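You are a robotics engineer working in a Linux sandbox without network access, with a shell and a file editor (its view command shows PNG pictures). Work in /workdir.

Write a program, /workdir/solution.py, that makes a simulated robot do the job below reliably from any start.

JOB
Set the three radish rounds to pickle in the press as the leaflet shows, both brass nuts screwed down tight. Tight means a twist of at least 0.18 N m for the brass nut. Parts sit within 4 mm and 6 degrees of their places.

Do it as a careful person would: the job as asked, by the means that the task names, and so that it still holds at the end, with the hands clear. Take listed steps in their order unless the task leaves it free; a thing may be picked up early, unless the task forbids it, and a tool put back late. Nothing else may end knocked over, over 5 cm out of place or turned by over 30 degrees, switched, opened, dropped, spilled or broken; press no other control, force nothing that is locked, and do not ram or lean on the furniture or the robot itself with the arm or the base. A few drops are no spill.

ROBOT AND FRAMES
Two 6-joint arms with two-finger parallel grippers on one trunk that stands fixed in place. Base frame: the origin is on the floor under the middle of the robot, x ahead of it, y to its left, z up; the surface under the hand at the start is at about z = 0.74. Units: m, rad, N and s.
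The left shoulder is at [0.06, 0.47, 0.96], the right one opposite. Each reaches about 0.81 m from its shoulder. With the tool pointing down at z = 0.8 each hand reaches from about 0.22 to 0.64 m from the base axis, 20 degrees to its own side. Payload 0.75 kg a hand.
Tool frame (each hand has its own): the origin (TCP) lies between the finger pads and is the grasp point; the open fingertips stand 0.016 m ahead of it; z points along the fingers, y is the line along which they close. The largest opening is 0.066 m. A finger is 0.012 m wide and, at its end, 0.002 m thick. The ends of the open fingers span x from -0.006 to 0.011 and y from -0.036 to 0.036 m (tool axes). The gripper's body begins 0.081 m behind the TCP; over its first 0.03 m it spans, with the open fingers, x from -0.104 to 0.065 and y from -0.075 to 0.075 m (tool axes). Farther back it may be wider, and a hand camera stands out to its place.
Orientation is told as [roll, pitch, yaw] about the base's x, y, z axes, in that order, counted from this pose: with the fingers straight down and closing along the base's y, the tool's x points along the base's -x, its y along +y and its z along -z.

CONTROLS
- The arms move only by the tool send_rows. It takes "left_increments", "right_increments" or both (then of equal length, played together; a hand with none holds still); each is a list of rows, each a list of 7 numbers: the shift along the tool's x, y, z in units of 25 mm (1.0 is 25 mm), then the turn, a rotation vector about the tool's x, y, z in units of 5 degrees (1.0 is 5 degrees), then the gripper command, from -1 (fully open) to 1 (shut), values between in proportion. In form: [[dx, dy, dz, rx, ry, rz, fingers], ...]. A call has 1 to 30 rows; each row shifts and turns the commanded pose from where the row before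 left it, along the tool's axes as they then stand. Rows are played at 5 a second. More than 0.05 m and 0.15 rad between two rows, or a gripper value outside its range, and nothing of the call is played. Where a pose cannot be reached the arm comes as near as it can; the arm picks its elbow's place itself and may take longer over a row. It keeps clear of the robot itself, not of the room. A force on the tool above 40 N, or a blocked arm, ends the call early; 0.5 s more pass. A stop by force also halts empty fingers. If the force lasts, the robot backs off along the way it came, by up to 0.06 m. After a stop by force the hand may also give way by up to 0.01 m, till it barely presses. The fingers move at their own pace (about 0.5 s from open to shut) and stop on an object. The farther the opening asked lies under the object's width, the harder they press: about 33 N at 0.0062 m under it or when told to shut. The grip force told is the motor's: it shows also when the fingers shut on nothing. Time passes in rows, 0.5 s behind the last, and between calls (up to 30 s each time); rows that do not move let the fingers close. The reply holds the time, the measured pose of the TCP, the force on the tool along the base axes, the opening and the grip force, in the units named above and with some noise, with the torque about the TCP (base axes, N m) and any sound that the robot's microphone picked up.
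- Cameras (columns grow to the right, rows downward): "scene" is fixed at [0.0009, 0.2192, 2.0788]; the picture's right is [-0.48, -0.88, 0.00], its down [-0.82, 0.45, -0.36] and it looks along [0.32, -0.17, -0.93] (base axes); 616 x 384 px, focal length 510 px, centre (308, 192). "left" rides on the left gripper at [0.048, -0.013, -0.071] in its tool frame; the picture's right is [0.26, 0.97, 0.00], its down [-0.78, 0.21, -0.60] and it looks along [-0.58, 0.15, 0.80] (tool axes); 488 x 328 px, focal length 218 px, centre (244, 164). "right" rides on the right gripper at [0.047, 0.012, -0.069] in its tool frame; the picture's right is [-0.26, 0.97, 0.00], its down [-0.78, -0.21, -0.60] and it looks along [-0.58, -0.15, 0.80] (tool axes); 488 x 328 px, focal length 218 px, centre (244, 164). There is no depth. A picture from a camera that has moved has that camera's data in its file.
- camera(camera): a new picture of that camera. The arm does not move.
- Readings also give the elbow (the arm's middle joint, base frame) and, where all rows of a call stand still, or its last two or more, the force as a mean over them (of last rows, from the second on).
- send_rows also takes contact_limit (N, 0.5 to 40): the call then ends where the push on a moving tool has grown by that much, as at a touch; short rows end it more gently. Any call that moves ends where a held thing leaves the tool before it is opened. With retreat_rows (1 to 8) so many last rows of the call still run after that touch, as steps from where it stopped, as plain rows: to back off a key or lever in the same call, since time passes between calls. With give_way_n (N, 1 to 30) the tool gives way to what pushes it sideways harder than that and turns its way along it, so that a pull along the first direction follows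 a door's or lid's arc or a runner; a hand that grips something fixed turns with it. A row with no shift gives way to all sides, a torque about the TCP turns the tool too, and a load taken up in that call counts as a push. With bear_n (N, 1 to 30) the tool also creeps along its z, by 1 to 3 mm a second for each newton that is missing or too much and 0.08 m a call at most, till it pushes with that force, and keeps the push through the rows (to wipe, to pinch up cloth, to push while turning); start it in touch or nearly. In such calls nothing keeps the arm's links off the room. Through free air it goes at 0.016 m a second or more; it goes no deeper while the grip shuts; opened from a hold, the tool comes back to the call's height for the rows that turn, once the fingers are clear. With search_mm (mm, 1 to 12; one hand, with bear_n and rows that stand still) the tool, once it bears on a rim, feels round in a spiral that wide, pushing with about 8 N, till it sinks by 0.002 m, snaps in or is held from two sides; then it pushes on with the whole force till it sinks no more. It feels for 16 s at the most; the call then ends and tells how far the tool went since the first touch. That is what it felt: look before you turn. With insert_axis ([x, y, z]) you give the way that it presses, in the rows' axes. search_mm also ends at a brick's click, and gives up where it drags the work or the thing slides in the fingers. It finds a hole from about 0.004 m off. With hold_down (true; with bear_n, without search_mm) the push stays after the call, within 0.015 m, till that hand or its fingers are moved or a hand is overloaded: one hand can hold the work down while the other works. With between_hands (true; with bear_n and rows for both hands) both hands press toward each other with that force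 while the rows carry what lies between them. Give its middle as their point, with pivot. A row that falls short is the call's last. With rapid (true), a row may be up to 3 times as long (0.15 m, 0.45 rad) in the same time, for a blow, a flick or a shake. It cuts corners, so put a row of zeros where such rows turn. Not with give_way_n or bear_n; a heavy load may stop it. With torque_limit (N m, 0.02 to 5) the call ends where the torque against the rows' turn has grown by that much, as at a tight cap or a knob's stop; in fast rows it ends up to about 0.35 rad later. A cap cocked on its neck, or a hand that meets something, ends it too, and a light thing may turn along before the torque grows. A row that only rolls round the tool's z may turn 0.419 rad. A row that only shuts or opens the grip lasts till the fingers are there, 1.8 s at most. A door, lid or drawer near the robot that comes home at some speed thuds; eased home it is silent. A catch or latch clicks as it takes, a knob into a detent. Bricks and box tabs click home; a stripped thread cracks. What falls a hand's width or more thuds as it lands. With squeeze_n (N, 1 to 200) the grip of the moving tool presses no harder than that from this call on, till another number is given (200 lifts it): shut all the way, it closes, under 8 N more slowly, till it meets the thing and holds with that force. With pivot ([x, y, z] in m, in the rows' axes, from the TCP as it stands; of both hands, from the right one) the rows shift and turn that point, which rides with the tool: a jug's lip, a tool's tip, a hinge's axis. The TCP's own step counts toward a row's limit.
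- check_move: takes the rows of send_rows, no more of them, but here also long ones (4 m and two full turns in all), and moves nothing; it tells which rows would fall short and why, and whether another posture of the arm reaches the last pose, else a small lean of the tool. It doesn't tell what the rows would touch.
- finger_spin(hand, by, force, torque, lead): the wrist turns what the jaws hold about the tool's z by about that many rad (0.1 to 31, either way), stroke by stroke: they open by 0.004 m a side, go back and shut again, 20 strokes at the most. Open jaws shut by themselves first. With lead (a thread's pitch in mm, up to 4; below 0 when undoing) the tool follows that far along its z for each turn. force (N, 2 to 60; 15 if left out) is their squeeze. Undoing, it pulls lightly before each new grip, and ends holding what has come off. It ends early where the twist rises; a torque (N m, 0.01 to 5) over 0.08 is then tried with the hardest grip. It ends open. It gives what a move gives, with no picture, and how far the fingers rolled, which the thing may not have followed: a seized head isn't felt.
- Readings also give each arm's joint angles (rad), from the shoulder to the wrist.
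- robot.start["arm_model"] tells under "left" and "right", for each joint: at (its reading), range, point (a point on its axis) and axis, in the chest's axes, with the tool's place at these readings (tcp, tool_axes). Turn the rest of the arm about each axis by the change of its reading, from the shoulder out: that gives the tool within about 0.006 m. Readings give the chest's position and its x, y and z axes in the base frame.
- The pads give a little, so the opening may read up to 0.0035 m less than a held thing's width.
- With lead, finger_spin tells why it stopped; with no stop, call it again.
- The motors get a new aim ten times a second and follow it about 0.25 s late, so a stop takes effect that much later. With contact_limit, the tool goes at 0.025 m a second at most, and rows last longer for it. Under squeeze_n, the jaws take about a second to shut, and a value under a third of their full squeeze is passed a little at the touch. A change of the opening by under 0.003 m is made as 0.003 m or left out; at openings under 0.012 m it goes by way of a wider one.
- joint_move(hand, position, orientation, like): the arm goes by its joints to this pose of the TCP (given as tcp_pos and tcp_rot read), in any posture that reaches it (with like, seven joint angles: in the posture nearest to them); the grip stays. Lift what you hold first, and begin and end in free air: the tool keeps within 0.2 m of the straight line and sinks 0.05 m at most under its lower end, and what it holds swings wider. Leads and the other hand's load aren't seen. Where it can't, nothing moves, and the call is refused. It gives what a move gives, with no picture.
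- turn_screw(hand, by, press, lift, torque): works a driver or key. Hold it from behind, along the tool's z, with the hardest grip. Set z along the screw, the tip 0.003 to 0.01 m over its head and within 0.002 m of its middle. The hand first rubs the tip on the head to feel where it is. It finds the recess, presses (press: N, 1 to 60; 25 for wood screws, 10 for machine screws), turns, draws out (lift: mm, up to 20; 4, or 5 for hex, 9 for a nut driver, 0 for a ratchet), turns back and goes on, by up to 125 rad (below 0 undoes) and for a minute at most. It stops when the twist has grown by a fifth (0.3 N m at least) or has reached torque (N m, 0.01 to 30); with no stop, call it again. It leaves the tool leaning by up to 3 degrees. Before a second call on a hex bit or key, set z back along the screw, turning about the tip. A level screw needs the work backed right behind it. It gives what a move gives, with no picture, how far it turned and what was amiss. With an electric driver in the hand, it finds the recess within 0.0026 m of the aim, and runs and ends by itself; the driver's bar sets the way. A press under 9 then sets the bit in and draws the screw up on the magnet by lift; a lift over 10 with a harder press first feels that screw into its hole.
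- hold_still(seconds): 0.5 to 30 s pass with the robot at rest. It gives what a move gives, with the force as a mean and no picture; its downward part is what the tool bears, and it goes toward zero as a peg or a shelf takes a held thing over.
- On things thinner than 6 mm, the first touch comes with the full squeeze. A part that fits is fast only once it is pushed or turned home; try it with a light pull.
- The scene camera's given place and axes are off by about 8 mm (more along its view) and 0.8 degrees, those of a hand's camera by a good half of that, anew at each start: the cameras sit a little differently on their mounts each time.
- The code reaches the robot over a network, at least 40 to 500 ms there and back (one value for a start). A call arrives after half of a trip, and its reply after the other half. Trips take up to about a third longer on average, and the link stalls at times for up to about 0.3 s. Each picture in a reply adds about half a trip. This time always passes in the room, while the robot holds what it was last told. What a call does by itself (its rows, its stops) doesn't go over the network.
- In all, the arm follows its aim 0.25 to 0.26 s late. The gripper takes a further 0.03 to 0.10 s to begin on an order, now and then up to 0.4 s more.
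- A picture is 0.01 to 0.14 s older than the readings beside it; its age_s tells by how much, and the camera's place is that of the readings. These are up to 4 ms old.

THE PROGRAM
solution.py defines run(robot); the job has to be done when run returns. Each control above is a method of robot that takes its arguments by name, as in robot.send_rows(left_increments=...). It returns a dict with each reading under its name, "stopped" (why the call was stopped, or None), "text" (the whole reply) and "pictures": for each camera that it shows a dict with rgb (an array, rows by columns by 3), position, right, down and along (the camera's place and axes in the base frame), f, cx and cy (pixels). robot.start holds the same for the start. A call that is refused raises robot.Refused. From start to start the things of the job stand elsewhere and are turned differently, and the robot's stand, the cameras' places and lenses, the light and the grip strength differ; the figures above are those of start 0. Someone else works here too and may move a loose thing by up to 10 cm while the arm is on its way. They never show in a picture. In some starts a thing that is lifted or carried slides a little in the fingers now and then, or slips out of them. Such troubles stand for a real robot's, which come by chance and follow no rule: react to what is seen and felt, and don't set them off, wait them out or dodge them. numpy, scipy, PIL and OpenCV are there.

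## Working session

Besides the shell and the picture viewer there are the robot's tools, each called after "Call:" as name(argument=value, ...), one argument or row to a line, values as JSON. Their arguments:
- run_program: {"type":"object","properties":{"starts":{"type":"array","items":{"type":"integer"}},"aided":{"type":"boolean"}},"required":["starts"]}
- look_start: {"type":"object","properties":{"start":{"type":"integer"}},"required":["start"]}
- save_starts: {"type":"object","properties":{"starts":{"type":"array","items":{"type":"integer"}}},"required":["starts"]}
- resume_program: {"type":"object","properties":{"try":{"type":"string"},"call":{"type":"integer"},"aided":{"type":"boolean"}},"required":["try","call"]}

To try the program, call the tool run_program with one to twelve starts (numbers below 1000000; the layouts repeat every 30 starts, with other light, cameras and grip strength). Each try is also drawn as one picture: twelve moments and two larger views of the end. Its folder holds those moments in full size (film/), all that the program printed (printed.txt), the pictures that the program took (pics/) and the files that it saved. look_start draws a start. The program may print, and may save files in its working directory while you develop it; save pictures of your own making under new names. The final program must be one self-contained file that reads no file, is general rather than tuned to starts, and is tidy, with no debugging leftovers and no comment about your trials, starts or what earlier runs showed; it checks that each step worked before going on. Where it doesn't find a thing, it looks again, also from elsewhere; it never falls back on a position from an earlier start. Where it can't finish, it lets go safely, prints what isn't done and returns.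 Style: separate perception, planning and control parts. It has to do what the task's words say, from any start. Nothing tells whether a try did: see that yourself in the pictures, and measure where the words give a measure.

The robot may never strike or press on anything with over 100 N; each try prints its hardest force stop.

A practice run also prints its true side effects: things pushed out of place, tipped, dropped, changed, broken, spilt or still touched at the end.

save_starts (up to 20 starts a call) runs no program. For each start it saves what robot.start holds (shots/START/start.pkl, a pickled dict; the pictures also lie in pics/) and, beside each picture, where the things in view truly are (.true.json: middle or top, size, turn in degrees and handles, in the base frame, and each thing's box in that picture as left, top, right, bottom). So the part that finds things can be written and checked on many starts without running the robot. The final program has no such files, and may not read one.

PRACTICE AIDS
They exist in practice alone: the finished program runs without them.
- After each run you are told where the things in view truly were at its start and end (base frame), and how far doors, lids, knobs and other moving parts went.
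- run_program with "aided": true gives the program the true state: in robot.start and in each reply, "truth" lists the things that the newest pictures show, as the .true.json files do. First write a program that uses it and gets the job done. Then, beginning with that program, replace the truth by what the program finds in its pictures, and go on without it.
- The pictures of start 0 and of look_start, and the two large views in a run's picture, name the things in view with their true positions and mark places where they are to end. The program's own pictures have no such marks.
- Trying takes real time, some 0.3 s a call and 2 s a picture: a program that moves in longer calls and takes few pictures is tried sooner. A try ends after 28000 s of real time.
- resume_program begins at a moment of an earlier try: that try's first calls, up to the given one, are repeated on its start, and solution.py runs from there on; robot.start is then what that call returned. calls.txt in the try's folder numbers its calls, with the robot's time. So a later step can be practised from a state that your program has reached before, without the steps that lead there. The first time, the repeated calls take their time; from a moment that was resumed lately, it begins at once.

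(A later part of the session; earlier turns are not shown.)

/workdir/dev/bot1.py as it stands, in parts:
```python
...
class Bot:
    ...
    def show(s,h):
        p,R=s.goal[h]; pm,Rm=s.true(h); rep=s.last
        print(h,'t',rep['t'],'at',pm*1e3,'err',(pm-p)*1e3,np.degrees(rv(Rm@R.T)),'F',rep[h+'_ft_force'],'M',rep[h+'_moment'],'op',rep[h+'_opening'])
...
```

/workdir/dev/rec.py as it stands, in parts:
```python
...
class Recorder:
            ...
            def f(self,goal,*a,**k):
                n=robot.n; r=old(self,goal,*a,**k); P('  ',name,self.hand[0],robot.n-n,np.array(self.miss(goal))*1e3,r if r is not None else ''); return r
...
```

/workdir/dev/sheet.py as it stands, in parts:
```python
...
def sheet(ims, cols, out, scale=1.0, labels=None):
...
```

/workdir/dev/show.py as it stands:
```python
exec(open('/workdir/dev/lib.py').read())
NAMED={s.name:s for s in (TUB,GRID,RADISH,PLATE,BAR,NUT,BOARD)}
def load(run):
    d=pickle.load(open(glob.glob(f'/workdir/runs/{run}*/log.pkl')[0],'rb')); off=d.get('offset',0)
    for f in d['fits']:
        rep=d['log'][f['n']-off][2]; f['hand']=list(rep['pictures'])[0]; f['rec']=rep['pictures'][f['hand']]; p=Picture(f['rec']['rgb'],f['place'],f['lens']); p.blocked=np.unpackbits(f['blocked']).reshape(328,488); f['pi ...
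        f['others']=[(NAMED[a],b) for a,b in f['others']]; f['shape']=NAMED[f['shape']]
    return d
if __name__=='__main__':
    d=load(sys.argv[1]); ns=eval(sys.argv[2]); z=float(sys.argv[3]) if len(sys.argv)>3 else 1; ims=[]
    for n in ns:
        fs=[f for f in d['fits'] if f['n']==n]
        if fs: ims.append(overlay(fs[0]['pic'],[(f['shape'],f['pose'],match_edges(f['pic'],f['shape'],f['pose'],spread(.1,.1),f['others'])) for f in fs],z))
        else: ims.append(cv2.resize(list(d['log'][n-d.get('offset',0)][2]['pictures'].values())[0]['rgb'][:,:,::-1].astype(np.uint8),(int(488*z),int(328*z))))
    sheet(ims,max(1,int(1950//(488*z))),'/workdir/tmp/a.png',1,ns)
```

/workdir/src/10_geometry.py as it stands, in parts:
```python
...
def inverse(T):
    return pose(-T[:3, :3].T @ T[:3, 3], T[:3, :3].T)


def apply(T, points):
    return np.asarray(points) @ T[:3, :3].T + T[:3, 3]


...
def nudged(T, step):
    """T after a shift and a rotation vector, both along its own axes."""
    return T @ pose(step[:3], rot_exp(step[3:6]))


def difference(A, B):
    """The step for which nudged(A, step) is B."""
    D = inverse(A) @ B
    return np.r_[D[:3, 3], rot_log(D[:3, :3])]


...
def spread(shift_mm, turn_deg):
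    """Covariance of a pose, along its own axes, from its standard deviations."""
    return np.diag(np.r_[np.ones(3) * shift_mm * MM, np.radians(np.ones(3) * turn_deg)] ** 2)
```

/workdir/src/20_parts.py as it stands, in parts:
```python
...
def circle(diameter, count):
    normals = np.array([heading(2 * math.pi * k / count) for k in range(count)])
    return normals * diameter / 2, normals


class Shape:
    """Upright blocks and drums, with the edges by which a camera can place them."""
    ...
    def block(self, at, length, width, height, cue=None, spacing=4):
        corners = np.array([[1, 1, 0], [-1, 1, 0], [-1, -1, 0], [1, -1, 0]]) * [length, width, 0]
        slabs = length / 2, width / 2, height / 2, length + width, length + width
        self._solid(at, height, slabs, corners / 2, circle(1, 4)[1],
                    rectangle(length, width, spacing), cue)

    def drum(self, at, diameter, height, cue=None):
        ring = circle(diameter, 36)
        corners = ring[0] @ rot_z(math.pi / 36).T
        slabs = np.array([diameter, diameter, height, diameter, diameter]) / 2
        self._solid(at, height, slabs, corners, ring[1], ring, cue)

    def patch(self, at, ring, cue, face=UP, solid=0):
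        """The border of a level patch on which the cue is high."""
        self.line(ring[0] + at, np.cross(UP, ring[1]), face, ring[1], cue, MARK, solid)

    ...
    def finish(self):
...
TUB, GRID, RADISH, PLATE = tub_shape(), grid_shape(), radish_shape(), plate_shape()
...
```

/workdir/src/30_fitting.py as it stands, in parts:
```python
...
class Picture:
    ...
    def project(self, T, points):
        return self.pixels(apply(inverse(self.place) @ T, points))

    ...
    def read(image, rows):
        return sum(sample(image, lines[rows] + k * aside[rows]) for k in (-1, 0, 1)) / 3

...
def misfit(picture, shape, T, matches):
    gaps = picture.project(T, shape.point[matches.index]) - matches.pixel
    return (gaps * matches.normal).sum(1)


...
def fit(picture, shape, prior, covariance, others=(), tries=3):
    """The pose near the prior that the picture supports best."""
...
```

Call:
run_program(
  starts=[7],
  aided=true,
)

```text
start 7: the program ran to its end; ended at 240 s after 85 calls; force stops 0; side effects: none; picture: runs/016_start7/film.png
truly, at the start (base frame, m): radish round middle [0.344, 0.228, 0.751], turned -60.0 degrees; radish round middle [0.309, 0.087, 0.751], turned 22.0 degrees; radish round middle [0.298, -0.191, 0.751], turned -10.0 degrees; press tub middle [0.484, 0.046, 0.799], turned -92.0 degrees; drain grid middle [0.51, 0.318, 0.751], turned -12.0 degrees; pressing plate middle [0.644, 0.158, 0.76], turned -84.0 degrees; cross bar middle [0.497, -0.12, 0.748], turned 0.0 degrees; brass nut middle [0.612, -0.18, 0.749], turned -70.0 degrees; brass nut middle [0.494, -0.202, 0.749], turned 82.0 degrees; small cutting board middle [0.372, 0.07, 0.743], turned -90.0 degrees; noodle chute middle [0.497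, 0.448, 0.764], turned 180.0 degrees; noodle chute middle [0.497, 0.518, 0.764], turned 180.0 degrees; thumb nut middle [0.437, -0.43, 0.75], turned -90.0 degrees
truly, at the end (base frame, m): radish round middle [0.344, 0.228, 0.751], turned -60.0 degrees; radish round middle [0.309, 0.087, 0.751], turned 22.0 degrees; radish round middle [0.298, -0.191, 0.751], turned -10.0 degrees; press tub middle [0.484, 0.046, 0.799], turned -92.0 degrees; drain grid middle [0.51, 0.318, 0.751], turned -12.0 degrees; pressing plate middle [0.644, 0.158, 0.76], turned -84.0 degrees; cross bar middle [0.497, -0.12, 0.748], turned 0.0 degrees; brass nut middle [0.612, -0.18, 0.749], turned -70.0 degrees; brass nut middle [0.494, -0.202, 0.749], turned 82.0 degrees; short post middle [0.367, 0.662, 0.771], turned -90.0 degrees; short post middle [0.412, 0.662, 0.771], turned -90.0 degrees; medium post middle [0.457, 0.662, 0.791], turned -90.0 degrees; thumb nut middle [0.437, -0.51, 0.75], turned -90.0 degrees; medium post middle [0.502, 0.662, 0.791], turned -90.0 degrees; noodle chute middle [0.497, 0.588, 0.764], turned 180.0 degrees; tall post middle [0.547, 0.662, 0.811], turned -90.0 degrees
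```

```bash
cd /workdir; cat runs/016*/dev.txt; python - <<'E'
exec(open('/workdir/dev/show.py').read().split("if __name__")[0])
d=load('016'); ns=[f['n'] for f in d['fits']]; print(ns)
ims=[cv2.resize(f['rec']['rgb'][:,:,::-1].astype(np.uint8),None,fx=1,fy=1) for f in d['fits']]
sheet(ims[:24],4,'/workdir/tmp/a.png',1,ns[:24])
E
```

```text
[24 64s] surveyed
[26 71s]    fit grid 0.81/95 [ 3.  -3.9 -2. ] [0.3 0.1 0.7] err [ 4.   0.1 -0.6] yaw -0.2 tilt 0.5/0
[28 76s]    fit grid 0.91/126 [ 7.4  0.4 -1.9] [ 0.5 -0.1  0.2] err [-1.2 -3.1 -0.6] yaw -0.7 tilt 0.4/0
[31 85s]    fit grid 0.91/119 [ 4.7  0.  -2. ] [-0.4  0.2  1. ] err [ 1.4 -3.5 -0.7] yaw 0.1 tilt 0.7/0
[33 92s]    fit grid 0.93/139 [ 5.2 -1.5 -2.8] [0.6 0.2 0.8] err [ 1.4 -1.8 -1.5] yaw -0.1 tilt 0.7/0
[35 98s]    fit grid 0.91/127 [ 5.9  1.3 -1.6] [ 0.9 -0.9  0.2] err [ 0.3 -4.3 -0.3] yaw -0.7 tilt 0.9/0
[37 104s]    fit plate 0.97/145 [ 7.4 -2.7  1. ] [-2.   0.1  0.6] err [ 8.7  0.  -0.5] yaw -1.1 tilt 1.0/0
[39 109s]    fit plate 1.00/130 [4.6 2.8 1.1] [-2.  -0.4  0.4] err [ 3.4 -3.4 -0.1] yaw -1.2 tilt 0.8/0
[42 117s]    fit plate 1.00/115 [5.7 2.1 1.6] [-1.5  0.2  0.2] err [ 4.3 -2.   0.4] yaw -1.4 tilt 1.5/0
[44 123s]    fit plate 1.00/108 [6.8 0.3 1. ] [-1.2 -0.1  0.6] err [ 6.  -0.9 -0.4] yaw -1.0 tilt 1.6/0
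[46 130s]    fit plate 0.96/98 [ 5.6 -2.   0.8] [-1.8 -0.5  0.4] err [ 8.2 -2.  -0.7] yaw -1.3 tilt 1.0/0
[48 135s]    fit radis 0.96/46 [ 3.7 -0.3 -4.5] [ 2.4  2.4 -0. ] err [ 6.3 -2.4 -3.1] yaw 0.0 tilt 0.9/0
[50 140s]    fit radis 0.92/44 [-2.5 -1.5 -3. ] [ 1.7  3.1 -0. ] err [ 0.1 -3.4 -1.8] yaw 0.0 tilt 1.1/0
[53 149s]    fit radis 0.98/47 [ 0.2 -1.2 -3.7] [4.  3.6 0. ] err [ 2.9 -3.5 -2.4] yaw 0.0 tilt 2.8/0
[55 156s]    fit tub 0.91/111 [ 0.7 -5.1 -0.8] [-0.5  0.5  0.1] err [ 6.7 -3.9 -0.7] yaw -1.2 tilt 0.7/0
[57 161s]    fit tub 1.00/63 [0.8 3.9 0.3] [ 0.1 -0.1 -0. ] err [-1.7 -3.9  0.5] yaw -1.2 tilt 0.1/0
[60 170s]    fit tub 0.97/167 [-0.5  0.6  0.5] [0.3 0.4 0.2] err [ 1.8 -5.   0.7] yaw -1.0 tilt 0.4/0
[62 176s]    fit tub 0.94/62 [1.5 1.6 1.1] [-0.2  0.4 -0.1] err [ 0.4 -2.9  1.3] yaw -1.3 tilt 0.5/0
[66 187s]    fit nut 0.66/42 [-1.8 -0.2 -2.2] [ 1.6  5.2 -0.1] err [ -2.3 -10.   -2.3] yaw 0.0 tilt 3.3/0
[68 192s]    fit nut 0.89/57 [0.4 0.8 0.2] [-1.8 -1.   0.3] err [-1.2 -8.3  0.1] yaw 0.0 tilt 6.5/0
[71 200s]    fit nut 0.88/56 [-0.2  3.2 -3.2] [ 8.3  0.1 -0.6] err [-1.5 -7.7 -3.5] yaw 0.0 tilt 5.3/0
[73 206s]    fit nut 0.73/47 [ 2.5  1.1 -4.6] [ 2.  -3.2 -0.2] err [ 0.7 -8.9 -4.7] yaw 0.0 tilt 6.0/0
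[76 214s]    fit tub 0.96/122 [-1.1 -2.  -1.2] [-0.4  0.4 -0.3] err [ 3.6 -5.6 -1. ] yaw -1.5 tilt 0.6/0
[78 219s]    fit tub 0.99/67 [0.5 0.8 0.1] [0.2 0.4 0. ] err [ 1.5 -4.   0.3] yaw -1.2 tilt 0.4/0
[81 227s]    fit tub 1.00/133 [-0.7  0.3  1.1] [ 0.4  0.1 -0.2] err [ 2.1 -5.5  1.3] yaw -1.4 tilt 0.3/0
[83 234s]    fit tub 0.95/74 [-0.1 -1.2 -0.7] [ 0.   0.8 -0.4] err [ 3.3 -4.2 -0.6] yaw -1.6 tilt 0.8/0
[26, 28, 31, 33, 35, 37, 39, 42, 44, 46, 48, 50, 53, 55, 57, 60, 62, 66, 68, 71, 73, 76, 78, 81, 83]
```

View /workdir/tmp/a.png

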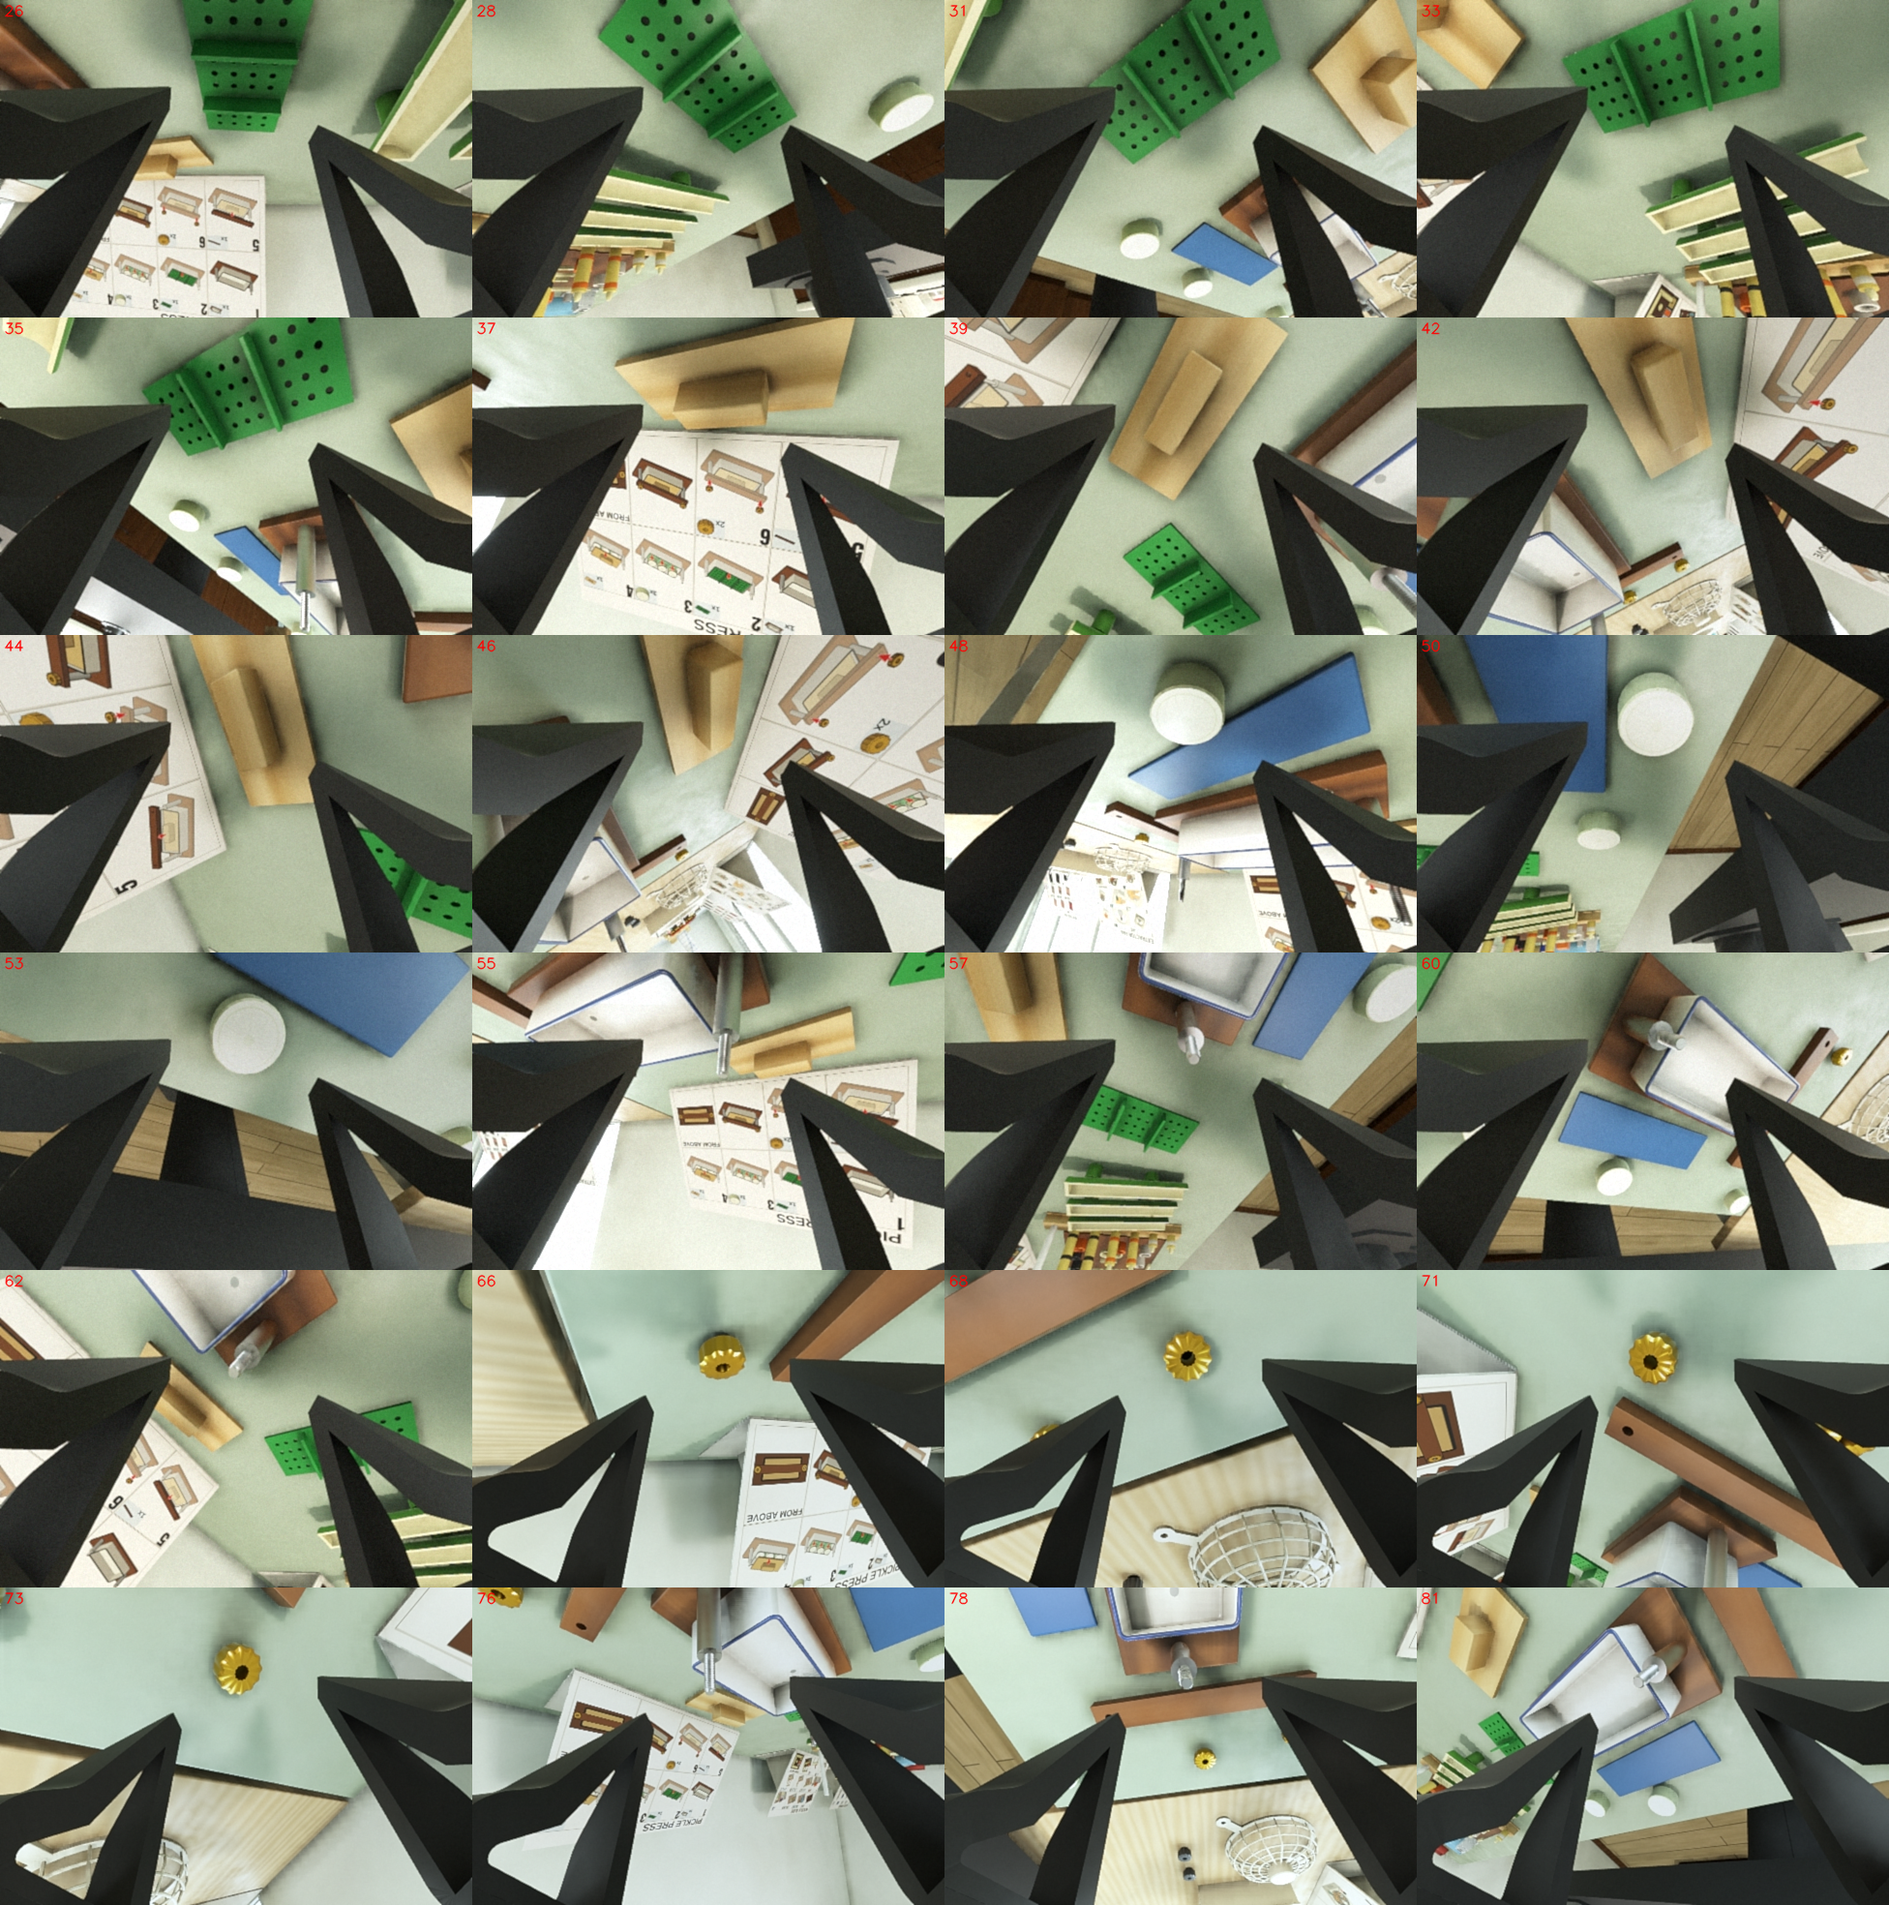

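```bash
cd /workdir; cat > dev/wire.py <<'E'
exec(open('/workdir/dev/show.py').read().split("if __name__")[0])
def crop(f,shape,T,z,pts=None,pad=12,size=None):
    u=f['pic'].project(T,shape.corners if pts is None else pts); lo=np.maximum(u.min(0)-pad,0).astype(int); hi=np.minimum(u.max(0)+pad,[488,328]).astype(int)
    if size: z=min(size[0]/(hi-lo)[0],size[1]/(hi-lo)[1])
    im=cv2.resize(np.ascontiguousarray(f['rec']['rgb'][lo[1]:hi[1],lo[0]:hi[0],::-1]).astype(np.uint8),None,fx=z,fy=z,interpolation=cv2.INTER_CUBIC)
    allp=np.vstack([shape.point]+list(shape.footprints))
    for q in f['pic'].project(T,allp): cv2.circle(im,tuple(np.round((q-lo+.5)*z-.5).astype(int)),1,(0,0,255),-1)
    if size: im=cv2.copyMakeBorder(im,0,max(0,size[1]-im.shape[0]),0,max(0,size[0]-im.shape[1]),0)[:size[1],:size[0]]
    return im
E
python - <<'E'
exec(open('/workdir/dev/wire.py').read())
d=load('016'); F={f['n']:f for f in d['fits']}; ims=[]
for n in (28,35,37,39,42,48,66,68): f=F[n]; ims.append(crop(f,f['shape'],f['pose'],4,size=(480,400)))
for n in (55,60,76,81):
    f=F[n]; s=min((1,-1),key=lambda s:np.linalg.norm(apply(f['pose'],[s*.107,0,.1])-f['place'][:3,3])); ims.append(crop(f,TUB,f['pose'],4,np.array([[s*.107,0,.07],[s*.107,0,.122]]),16,size=(480,400)))
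sheet(ims,4,'/workdir/tmp/a.png',1,list(range(12)))
E
```

```text
(no output)
```

View /workdir/tmp/a.png

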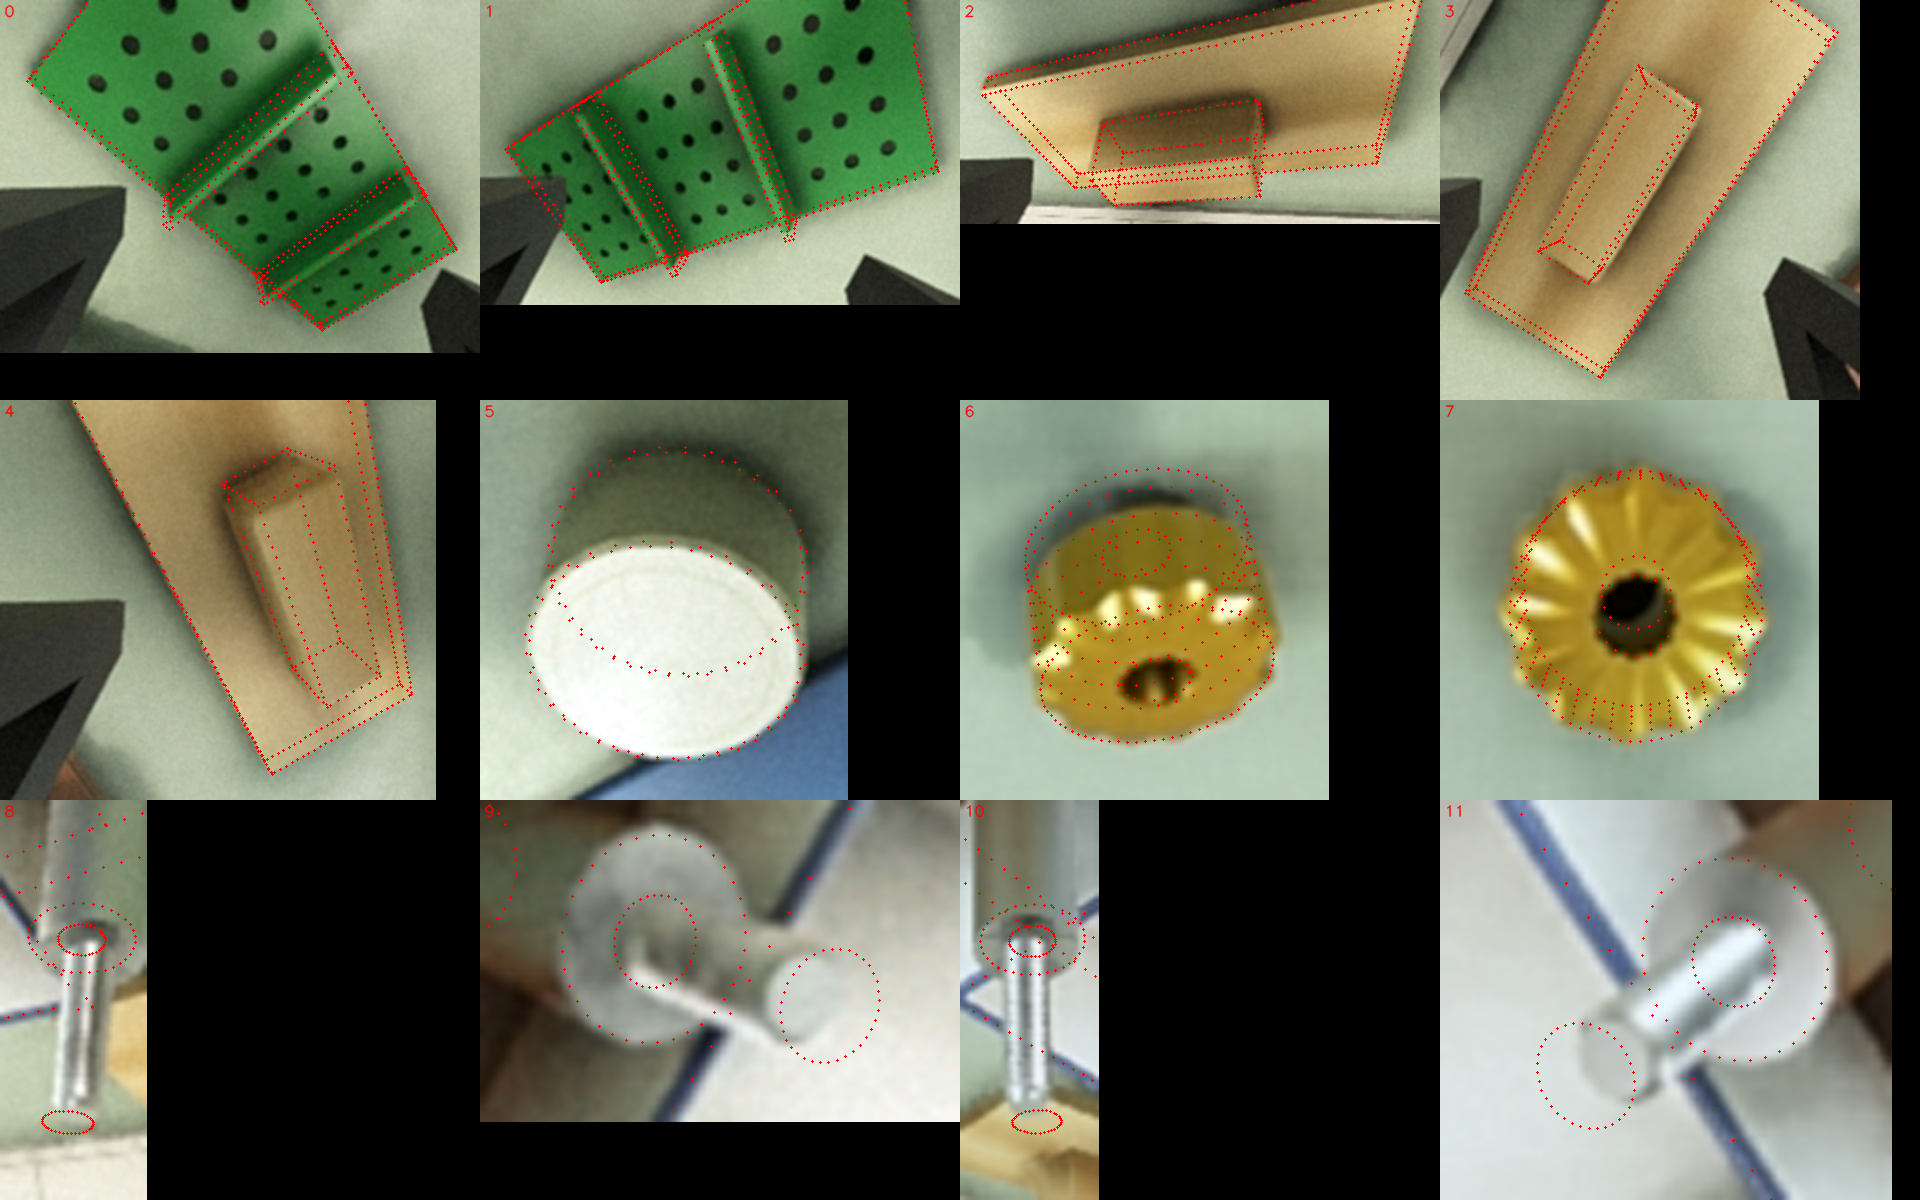

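```bash
cd /workdir; cat > dev/dims.py <<'E'
exec(open('/workdir/dev/wire.py').read())
def fitdims(make,p0,fs,rounds=5,cov=None,sig=None):
    p=np.array(p0,float); poses=[f['pose'] for f in fs]
    for r in range(rounds):
        sh=make(*p); S=[fit(f['pic'],sh,T,cov if cov is not None else spread(1.5,1),f['others'],tries=0) for f,T in zip(fs,poses)]; poses=[s.pose for s in S]
        def res(x):
            s2=make(*x[:len(p)]); assert len(s2.point)==len(sh.point),(len(s2.point),len(sh.point)); out=[]
            for k,(f,s) in enumerate(zip(fs,S)):
                T=nudged(s.pose,x[len(p)+6*k:][:6]*1e-3); out.append(misfit(f['pic'],s2,T,s.matches)); out.append(np.linalg.solve(np.linalg.cholesky(f['cov']),difference(f['prior'],T))*.5)
            out.append((x[:len(p)]-p)*2)
            return np.concatenate(out)
        o=least_squares(res,np.r_[p,np.zeros(6*len(fs))],loss='soft_l1',f_scale=.4,max_nfev=8); p=o.x[:len(p)]
        print(p,[f'{s.support:.2f}' for s in S],np.median(np.abs(o.fun)).round(2))
    return p,poses
E
python - <<'E'
exec(open('/workdir/dev/dims.py').read())
d=load('016'); F={f['n']:f for f in d['fits']}
for n in (28,31,33,35):
    f=F[n]; g=cv2.GaussianBlur(f['pic'].rgb[...,1],(0,0),1); bh=cv2.morphologyEx(g,cv2.MORPH_BLACKHAT,np.ones((13,13)))/g
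    k,lab,st,c=cv2.connectedComponentsWithStats((bh>.6).astype(np.uint8)); V=inverse(f['pose'])@f['place']; out=[]
    for u,s in zip(c[1:],st[1:]):
        r=V[:3,:3]@np.r_[(u-f['lens'][1:])/f['lens'][0],1]; p=V[:3,3]+r*(.005-V[2,3])/r[2]
        if abs(p[0])<.08 and abs(p[1])<.036 and s[4]>8: out.append(p[:2]*1e3)
    out=np.array(out); print(n,np.sort(out[:,0]).round(0),np.sort(out[:,1]).round(0))
E
```

```text
28 [-69. -69. -69. -56. -56. -56. -55. -43. -43. -43. -43. -14. -14. -14. -14.  -0.  -0.  -0.  -0.  13.  13.  13.  13.  56.  56.  56.  69.  69.] [-24. -24. -24. -24. -24. -24.  -8.  -8.  -8.  -8.  -8.  -8.  -8.   7.   8.   8.   8.   8.   8.   8.   8.  23.  24.  24.  24.  24.  24.  24.]
31 [-69. -69. -69. -56. -56. -56. -56. -43. -43. -43. -43. -25. -25. -25. -14. -13. -13. -13.  -0.  -0.  -0.  -0.  13.  13.  13.  13.  24.  24.  42.  43.  43.  43.  56.  56.  56.  68.  69.  69.] [-29. -24. -24. -24. -24. -24. -24. -17.  -8.  -8.  -8.  -8.  -8.  -8.  -8.  -8.  -8.  -7.   4.   8.   8.   8.   8.   8.   8.   8.   8.   8.  14.  24.  24.  24.  24.  24.  24.  24.  24.  24.]
33 [-70. -69. -69. -69. -56. -56. -56. -56. -43. -43. -43. -43. -13. -13. -13. -13.  -0.  -0.  -0.   0.  13.  13.  13.  13.  23.  43.  43.  43.  43.  56.  56.  56.  56.  69.  69.  69.  69.] [-24. -24. -24. -24. -24. -24. -24. -24. -24.  -8.  -8.  -8.  -8.  -8.  -8.  -8.  -8.  -8.   8.   8.   8.   8.   8.   8.   8.   8.   8.  23.  24.  24.  24.  24.  24.  24.  24.  24.  24.]
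35 [-69. -69. -69. -69. -56. -56. -56. -56. -43. -43. -43. -43. -31. -13. -13. -13. -13.   0.   0.   0.   0.  13.  13.  13.  13.  44.  44.  44.  44.  56.  56.  56.  56.  69.  69.] [-24. -24. -24. -24. -24. -24. -24. -24. -23. -21.  -8.  -8.  -8.  -8.  -8.  -8.  -8.  -8.   8.   8.   8.   8.   8.   8.   8.   8.   8.  24.  24.  24.  24.  24.  24.  24.  24.]
```

```bash
cd /workdir; python - <<'E'
exec(open('/workdir/dev/dims.py').read())
d=load('016'); F={f['n']:f for f in d['fits']}; d5=load('015')
_r=rectangle
def rectangle(length,width,spacing,margin=1.5):
    pts=[];ns=[]
    for (nx,ny),(reach,span) in zip(((1,0),(0,1),(-1,0),(0,-1)),itertools.cycle(((length,width),(width,length)))):
        run=max(span/2-margin,0)
        for a in np.linspace(-run,run,2 if span<8 else 10 if span<40 else 24): pts.append((nx*reach/2-ny*a,ny*reach/2+nx*a,0)); ns.append((nx,ny,0))
    return np.array(pts,float),np.array(ns,float)
def mk(floor,ribx,ribl,hole,L,Wd):
    s=Shape('grid',math.pi); s.block((0,0,0),L,Wd,5,'green'); 
    e=s._edges; 
    for x in e: x[:,2]*=floor/5
    for side in(-1,1): s.block((side*ribx,0,5),3.2,ribl,18,'green')
    for x,y in itertools.product((-69,-56,-43,-13,0,13,43,56,69),(-24,-8,8,24)): s.patch((x,y,floor),circle(hole,6),'dark')
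    return s.finish()
fs=[F[n] for n in (26,28,31,33,35)]+[f for f in d5['fits'] if f['n'] in(118,120)]
p,poses=fitdims(mk,[5,28,72,5,166,78],fs)
ims=[crop(f,mk(*p),T,4,size=(640,480)) for f,T in zip(fs,poses)][1:]
def mk2(slab,hl,hw,L,Wd):
    s=Shape('plate',math.pi); s.block((0,0,0),L,Wd,10,'tan')
    for x in s._edges: x[:,2]*=slab/10
    s.block((0,0,10),hl,hw,30,'tan'); return s.finish()
fitdims(mk2,[10,70,22,164,76],[F[n] for n in (37,39,42,44,46)])
def mk3(D,z0,hole):
    s=Shape('nut',0); s.drum((0,0,5),D,13,'gold')
    for x in s._edges: x[:,2]=.018-(.018-x[:,2])*(18-z0)/13
    s.patch((0,0,18),circle(hole,20),'dark'); return s.finish()
fs=[F[n] for n in (66,68,71,73)]
p,poses=fitdims(mk3,[27.5,5,8.5],fs,cov=spread(2,3)); ims+=[crop(f,mk3(*p),T,4,size=(640,480)) for f,T in zip(fs,poses)][:3]
def mk4(D):
    s=Shape('r',0); s.drum((0,0,0),46,22); s.patch((0,0,22),circle(D,48),'white'); return s.finish()
fitdims(mk4,[44.5],[F[n] for n in (48,50,53)])
sheet(ims,3,'/workdir/tmp/a.png',1,list(range(9)))
# stud top / shoulder centres by hand from the zoomed crops
E
```

```text
[  5.39  28.04  71.36   4.95 165.88  77.87] ['0.96', '0.99', '0.99', '0.99', '0.98', '0.95', '0.97'] 0.16
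[  5.35  28.07  71.31   4.94 165.86  77.87] ['0.96', '0.99', '0.99', '0.99', '0.98', '0.95', '0.96'] 0.16
[  5.32  28.06  71.28   4.94 165.85  77.87] ['0.96', '0.99', '0.99', '0.99', '0.98', '0.95', '0.97'] 0.16
[  5.3   28.06  71.27   4.94 165.87  77.86] ['0.97', '0.99', '0.99', '0.99', '0.98', '0.95', '0.97'] 0.16
[  5.28  28.06  71.26   4.94 165.85  77.87] ['0.97', '0.99', '0.99', '0.99', '0.98', '0.95', '0.97'] 0.16
[  9.91  69.7   21.72 165.    76.15] ['0.96', '1.00', '1.00', '0.98', '0.96'] 0.14
[  9.73  69.58  21.57 165.25  76.26] ['0.97', '1.00', '1.00', '0.98', '0.96'] 0.14
[  9.63  69.5   21.44 165.41  76.36] ['0.97', '1.00', '1.00', '0.95', '0.97'] 0.15
[  9.53  69.45  21.34 165.54  76.45] ['0.97', '1.00', '1.00', '0.98', '0.97'] 0.14
[  9.44  69.42  21.25 165.66  76.51] ['0.97', '1.00', '1.00', '0.98', '0.99'] 0.14
[27.4   5.23  8.78] ['0.94', '0.89', '0.94', '0.87'] 0.24
[27.36  5.35  8.78] ['0.92', '0.84', '0.94', '0.87'] 0.25
[27.34  5.43  8.77] ['0.90', '0.85', '0.94', '0.87'] 0.23
[27.31  5.47  8.76] ['0.90', '0.85', '0.92', '0.87'] 0.23
[27.29  5.53  8.75] ['0.90', '0.85', '0.94', '0.85'] 0.22
[44.37] ['0.96', '0.92', '0.98'] 0.19
[44.25] ['0.94', '0.92', '0.98'] 0.18
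[44.13] ['0.94', '0.92', '0.98'] 0.19
[44.03] ['0.94', '0.92', '0.98'] 0.19
[43.93] ['0.94', '0.92', '0.98'] 0.18
```

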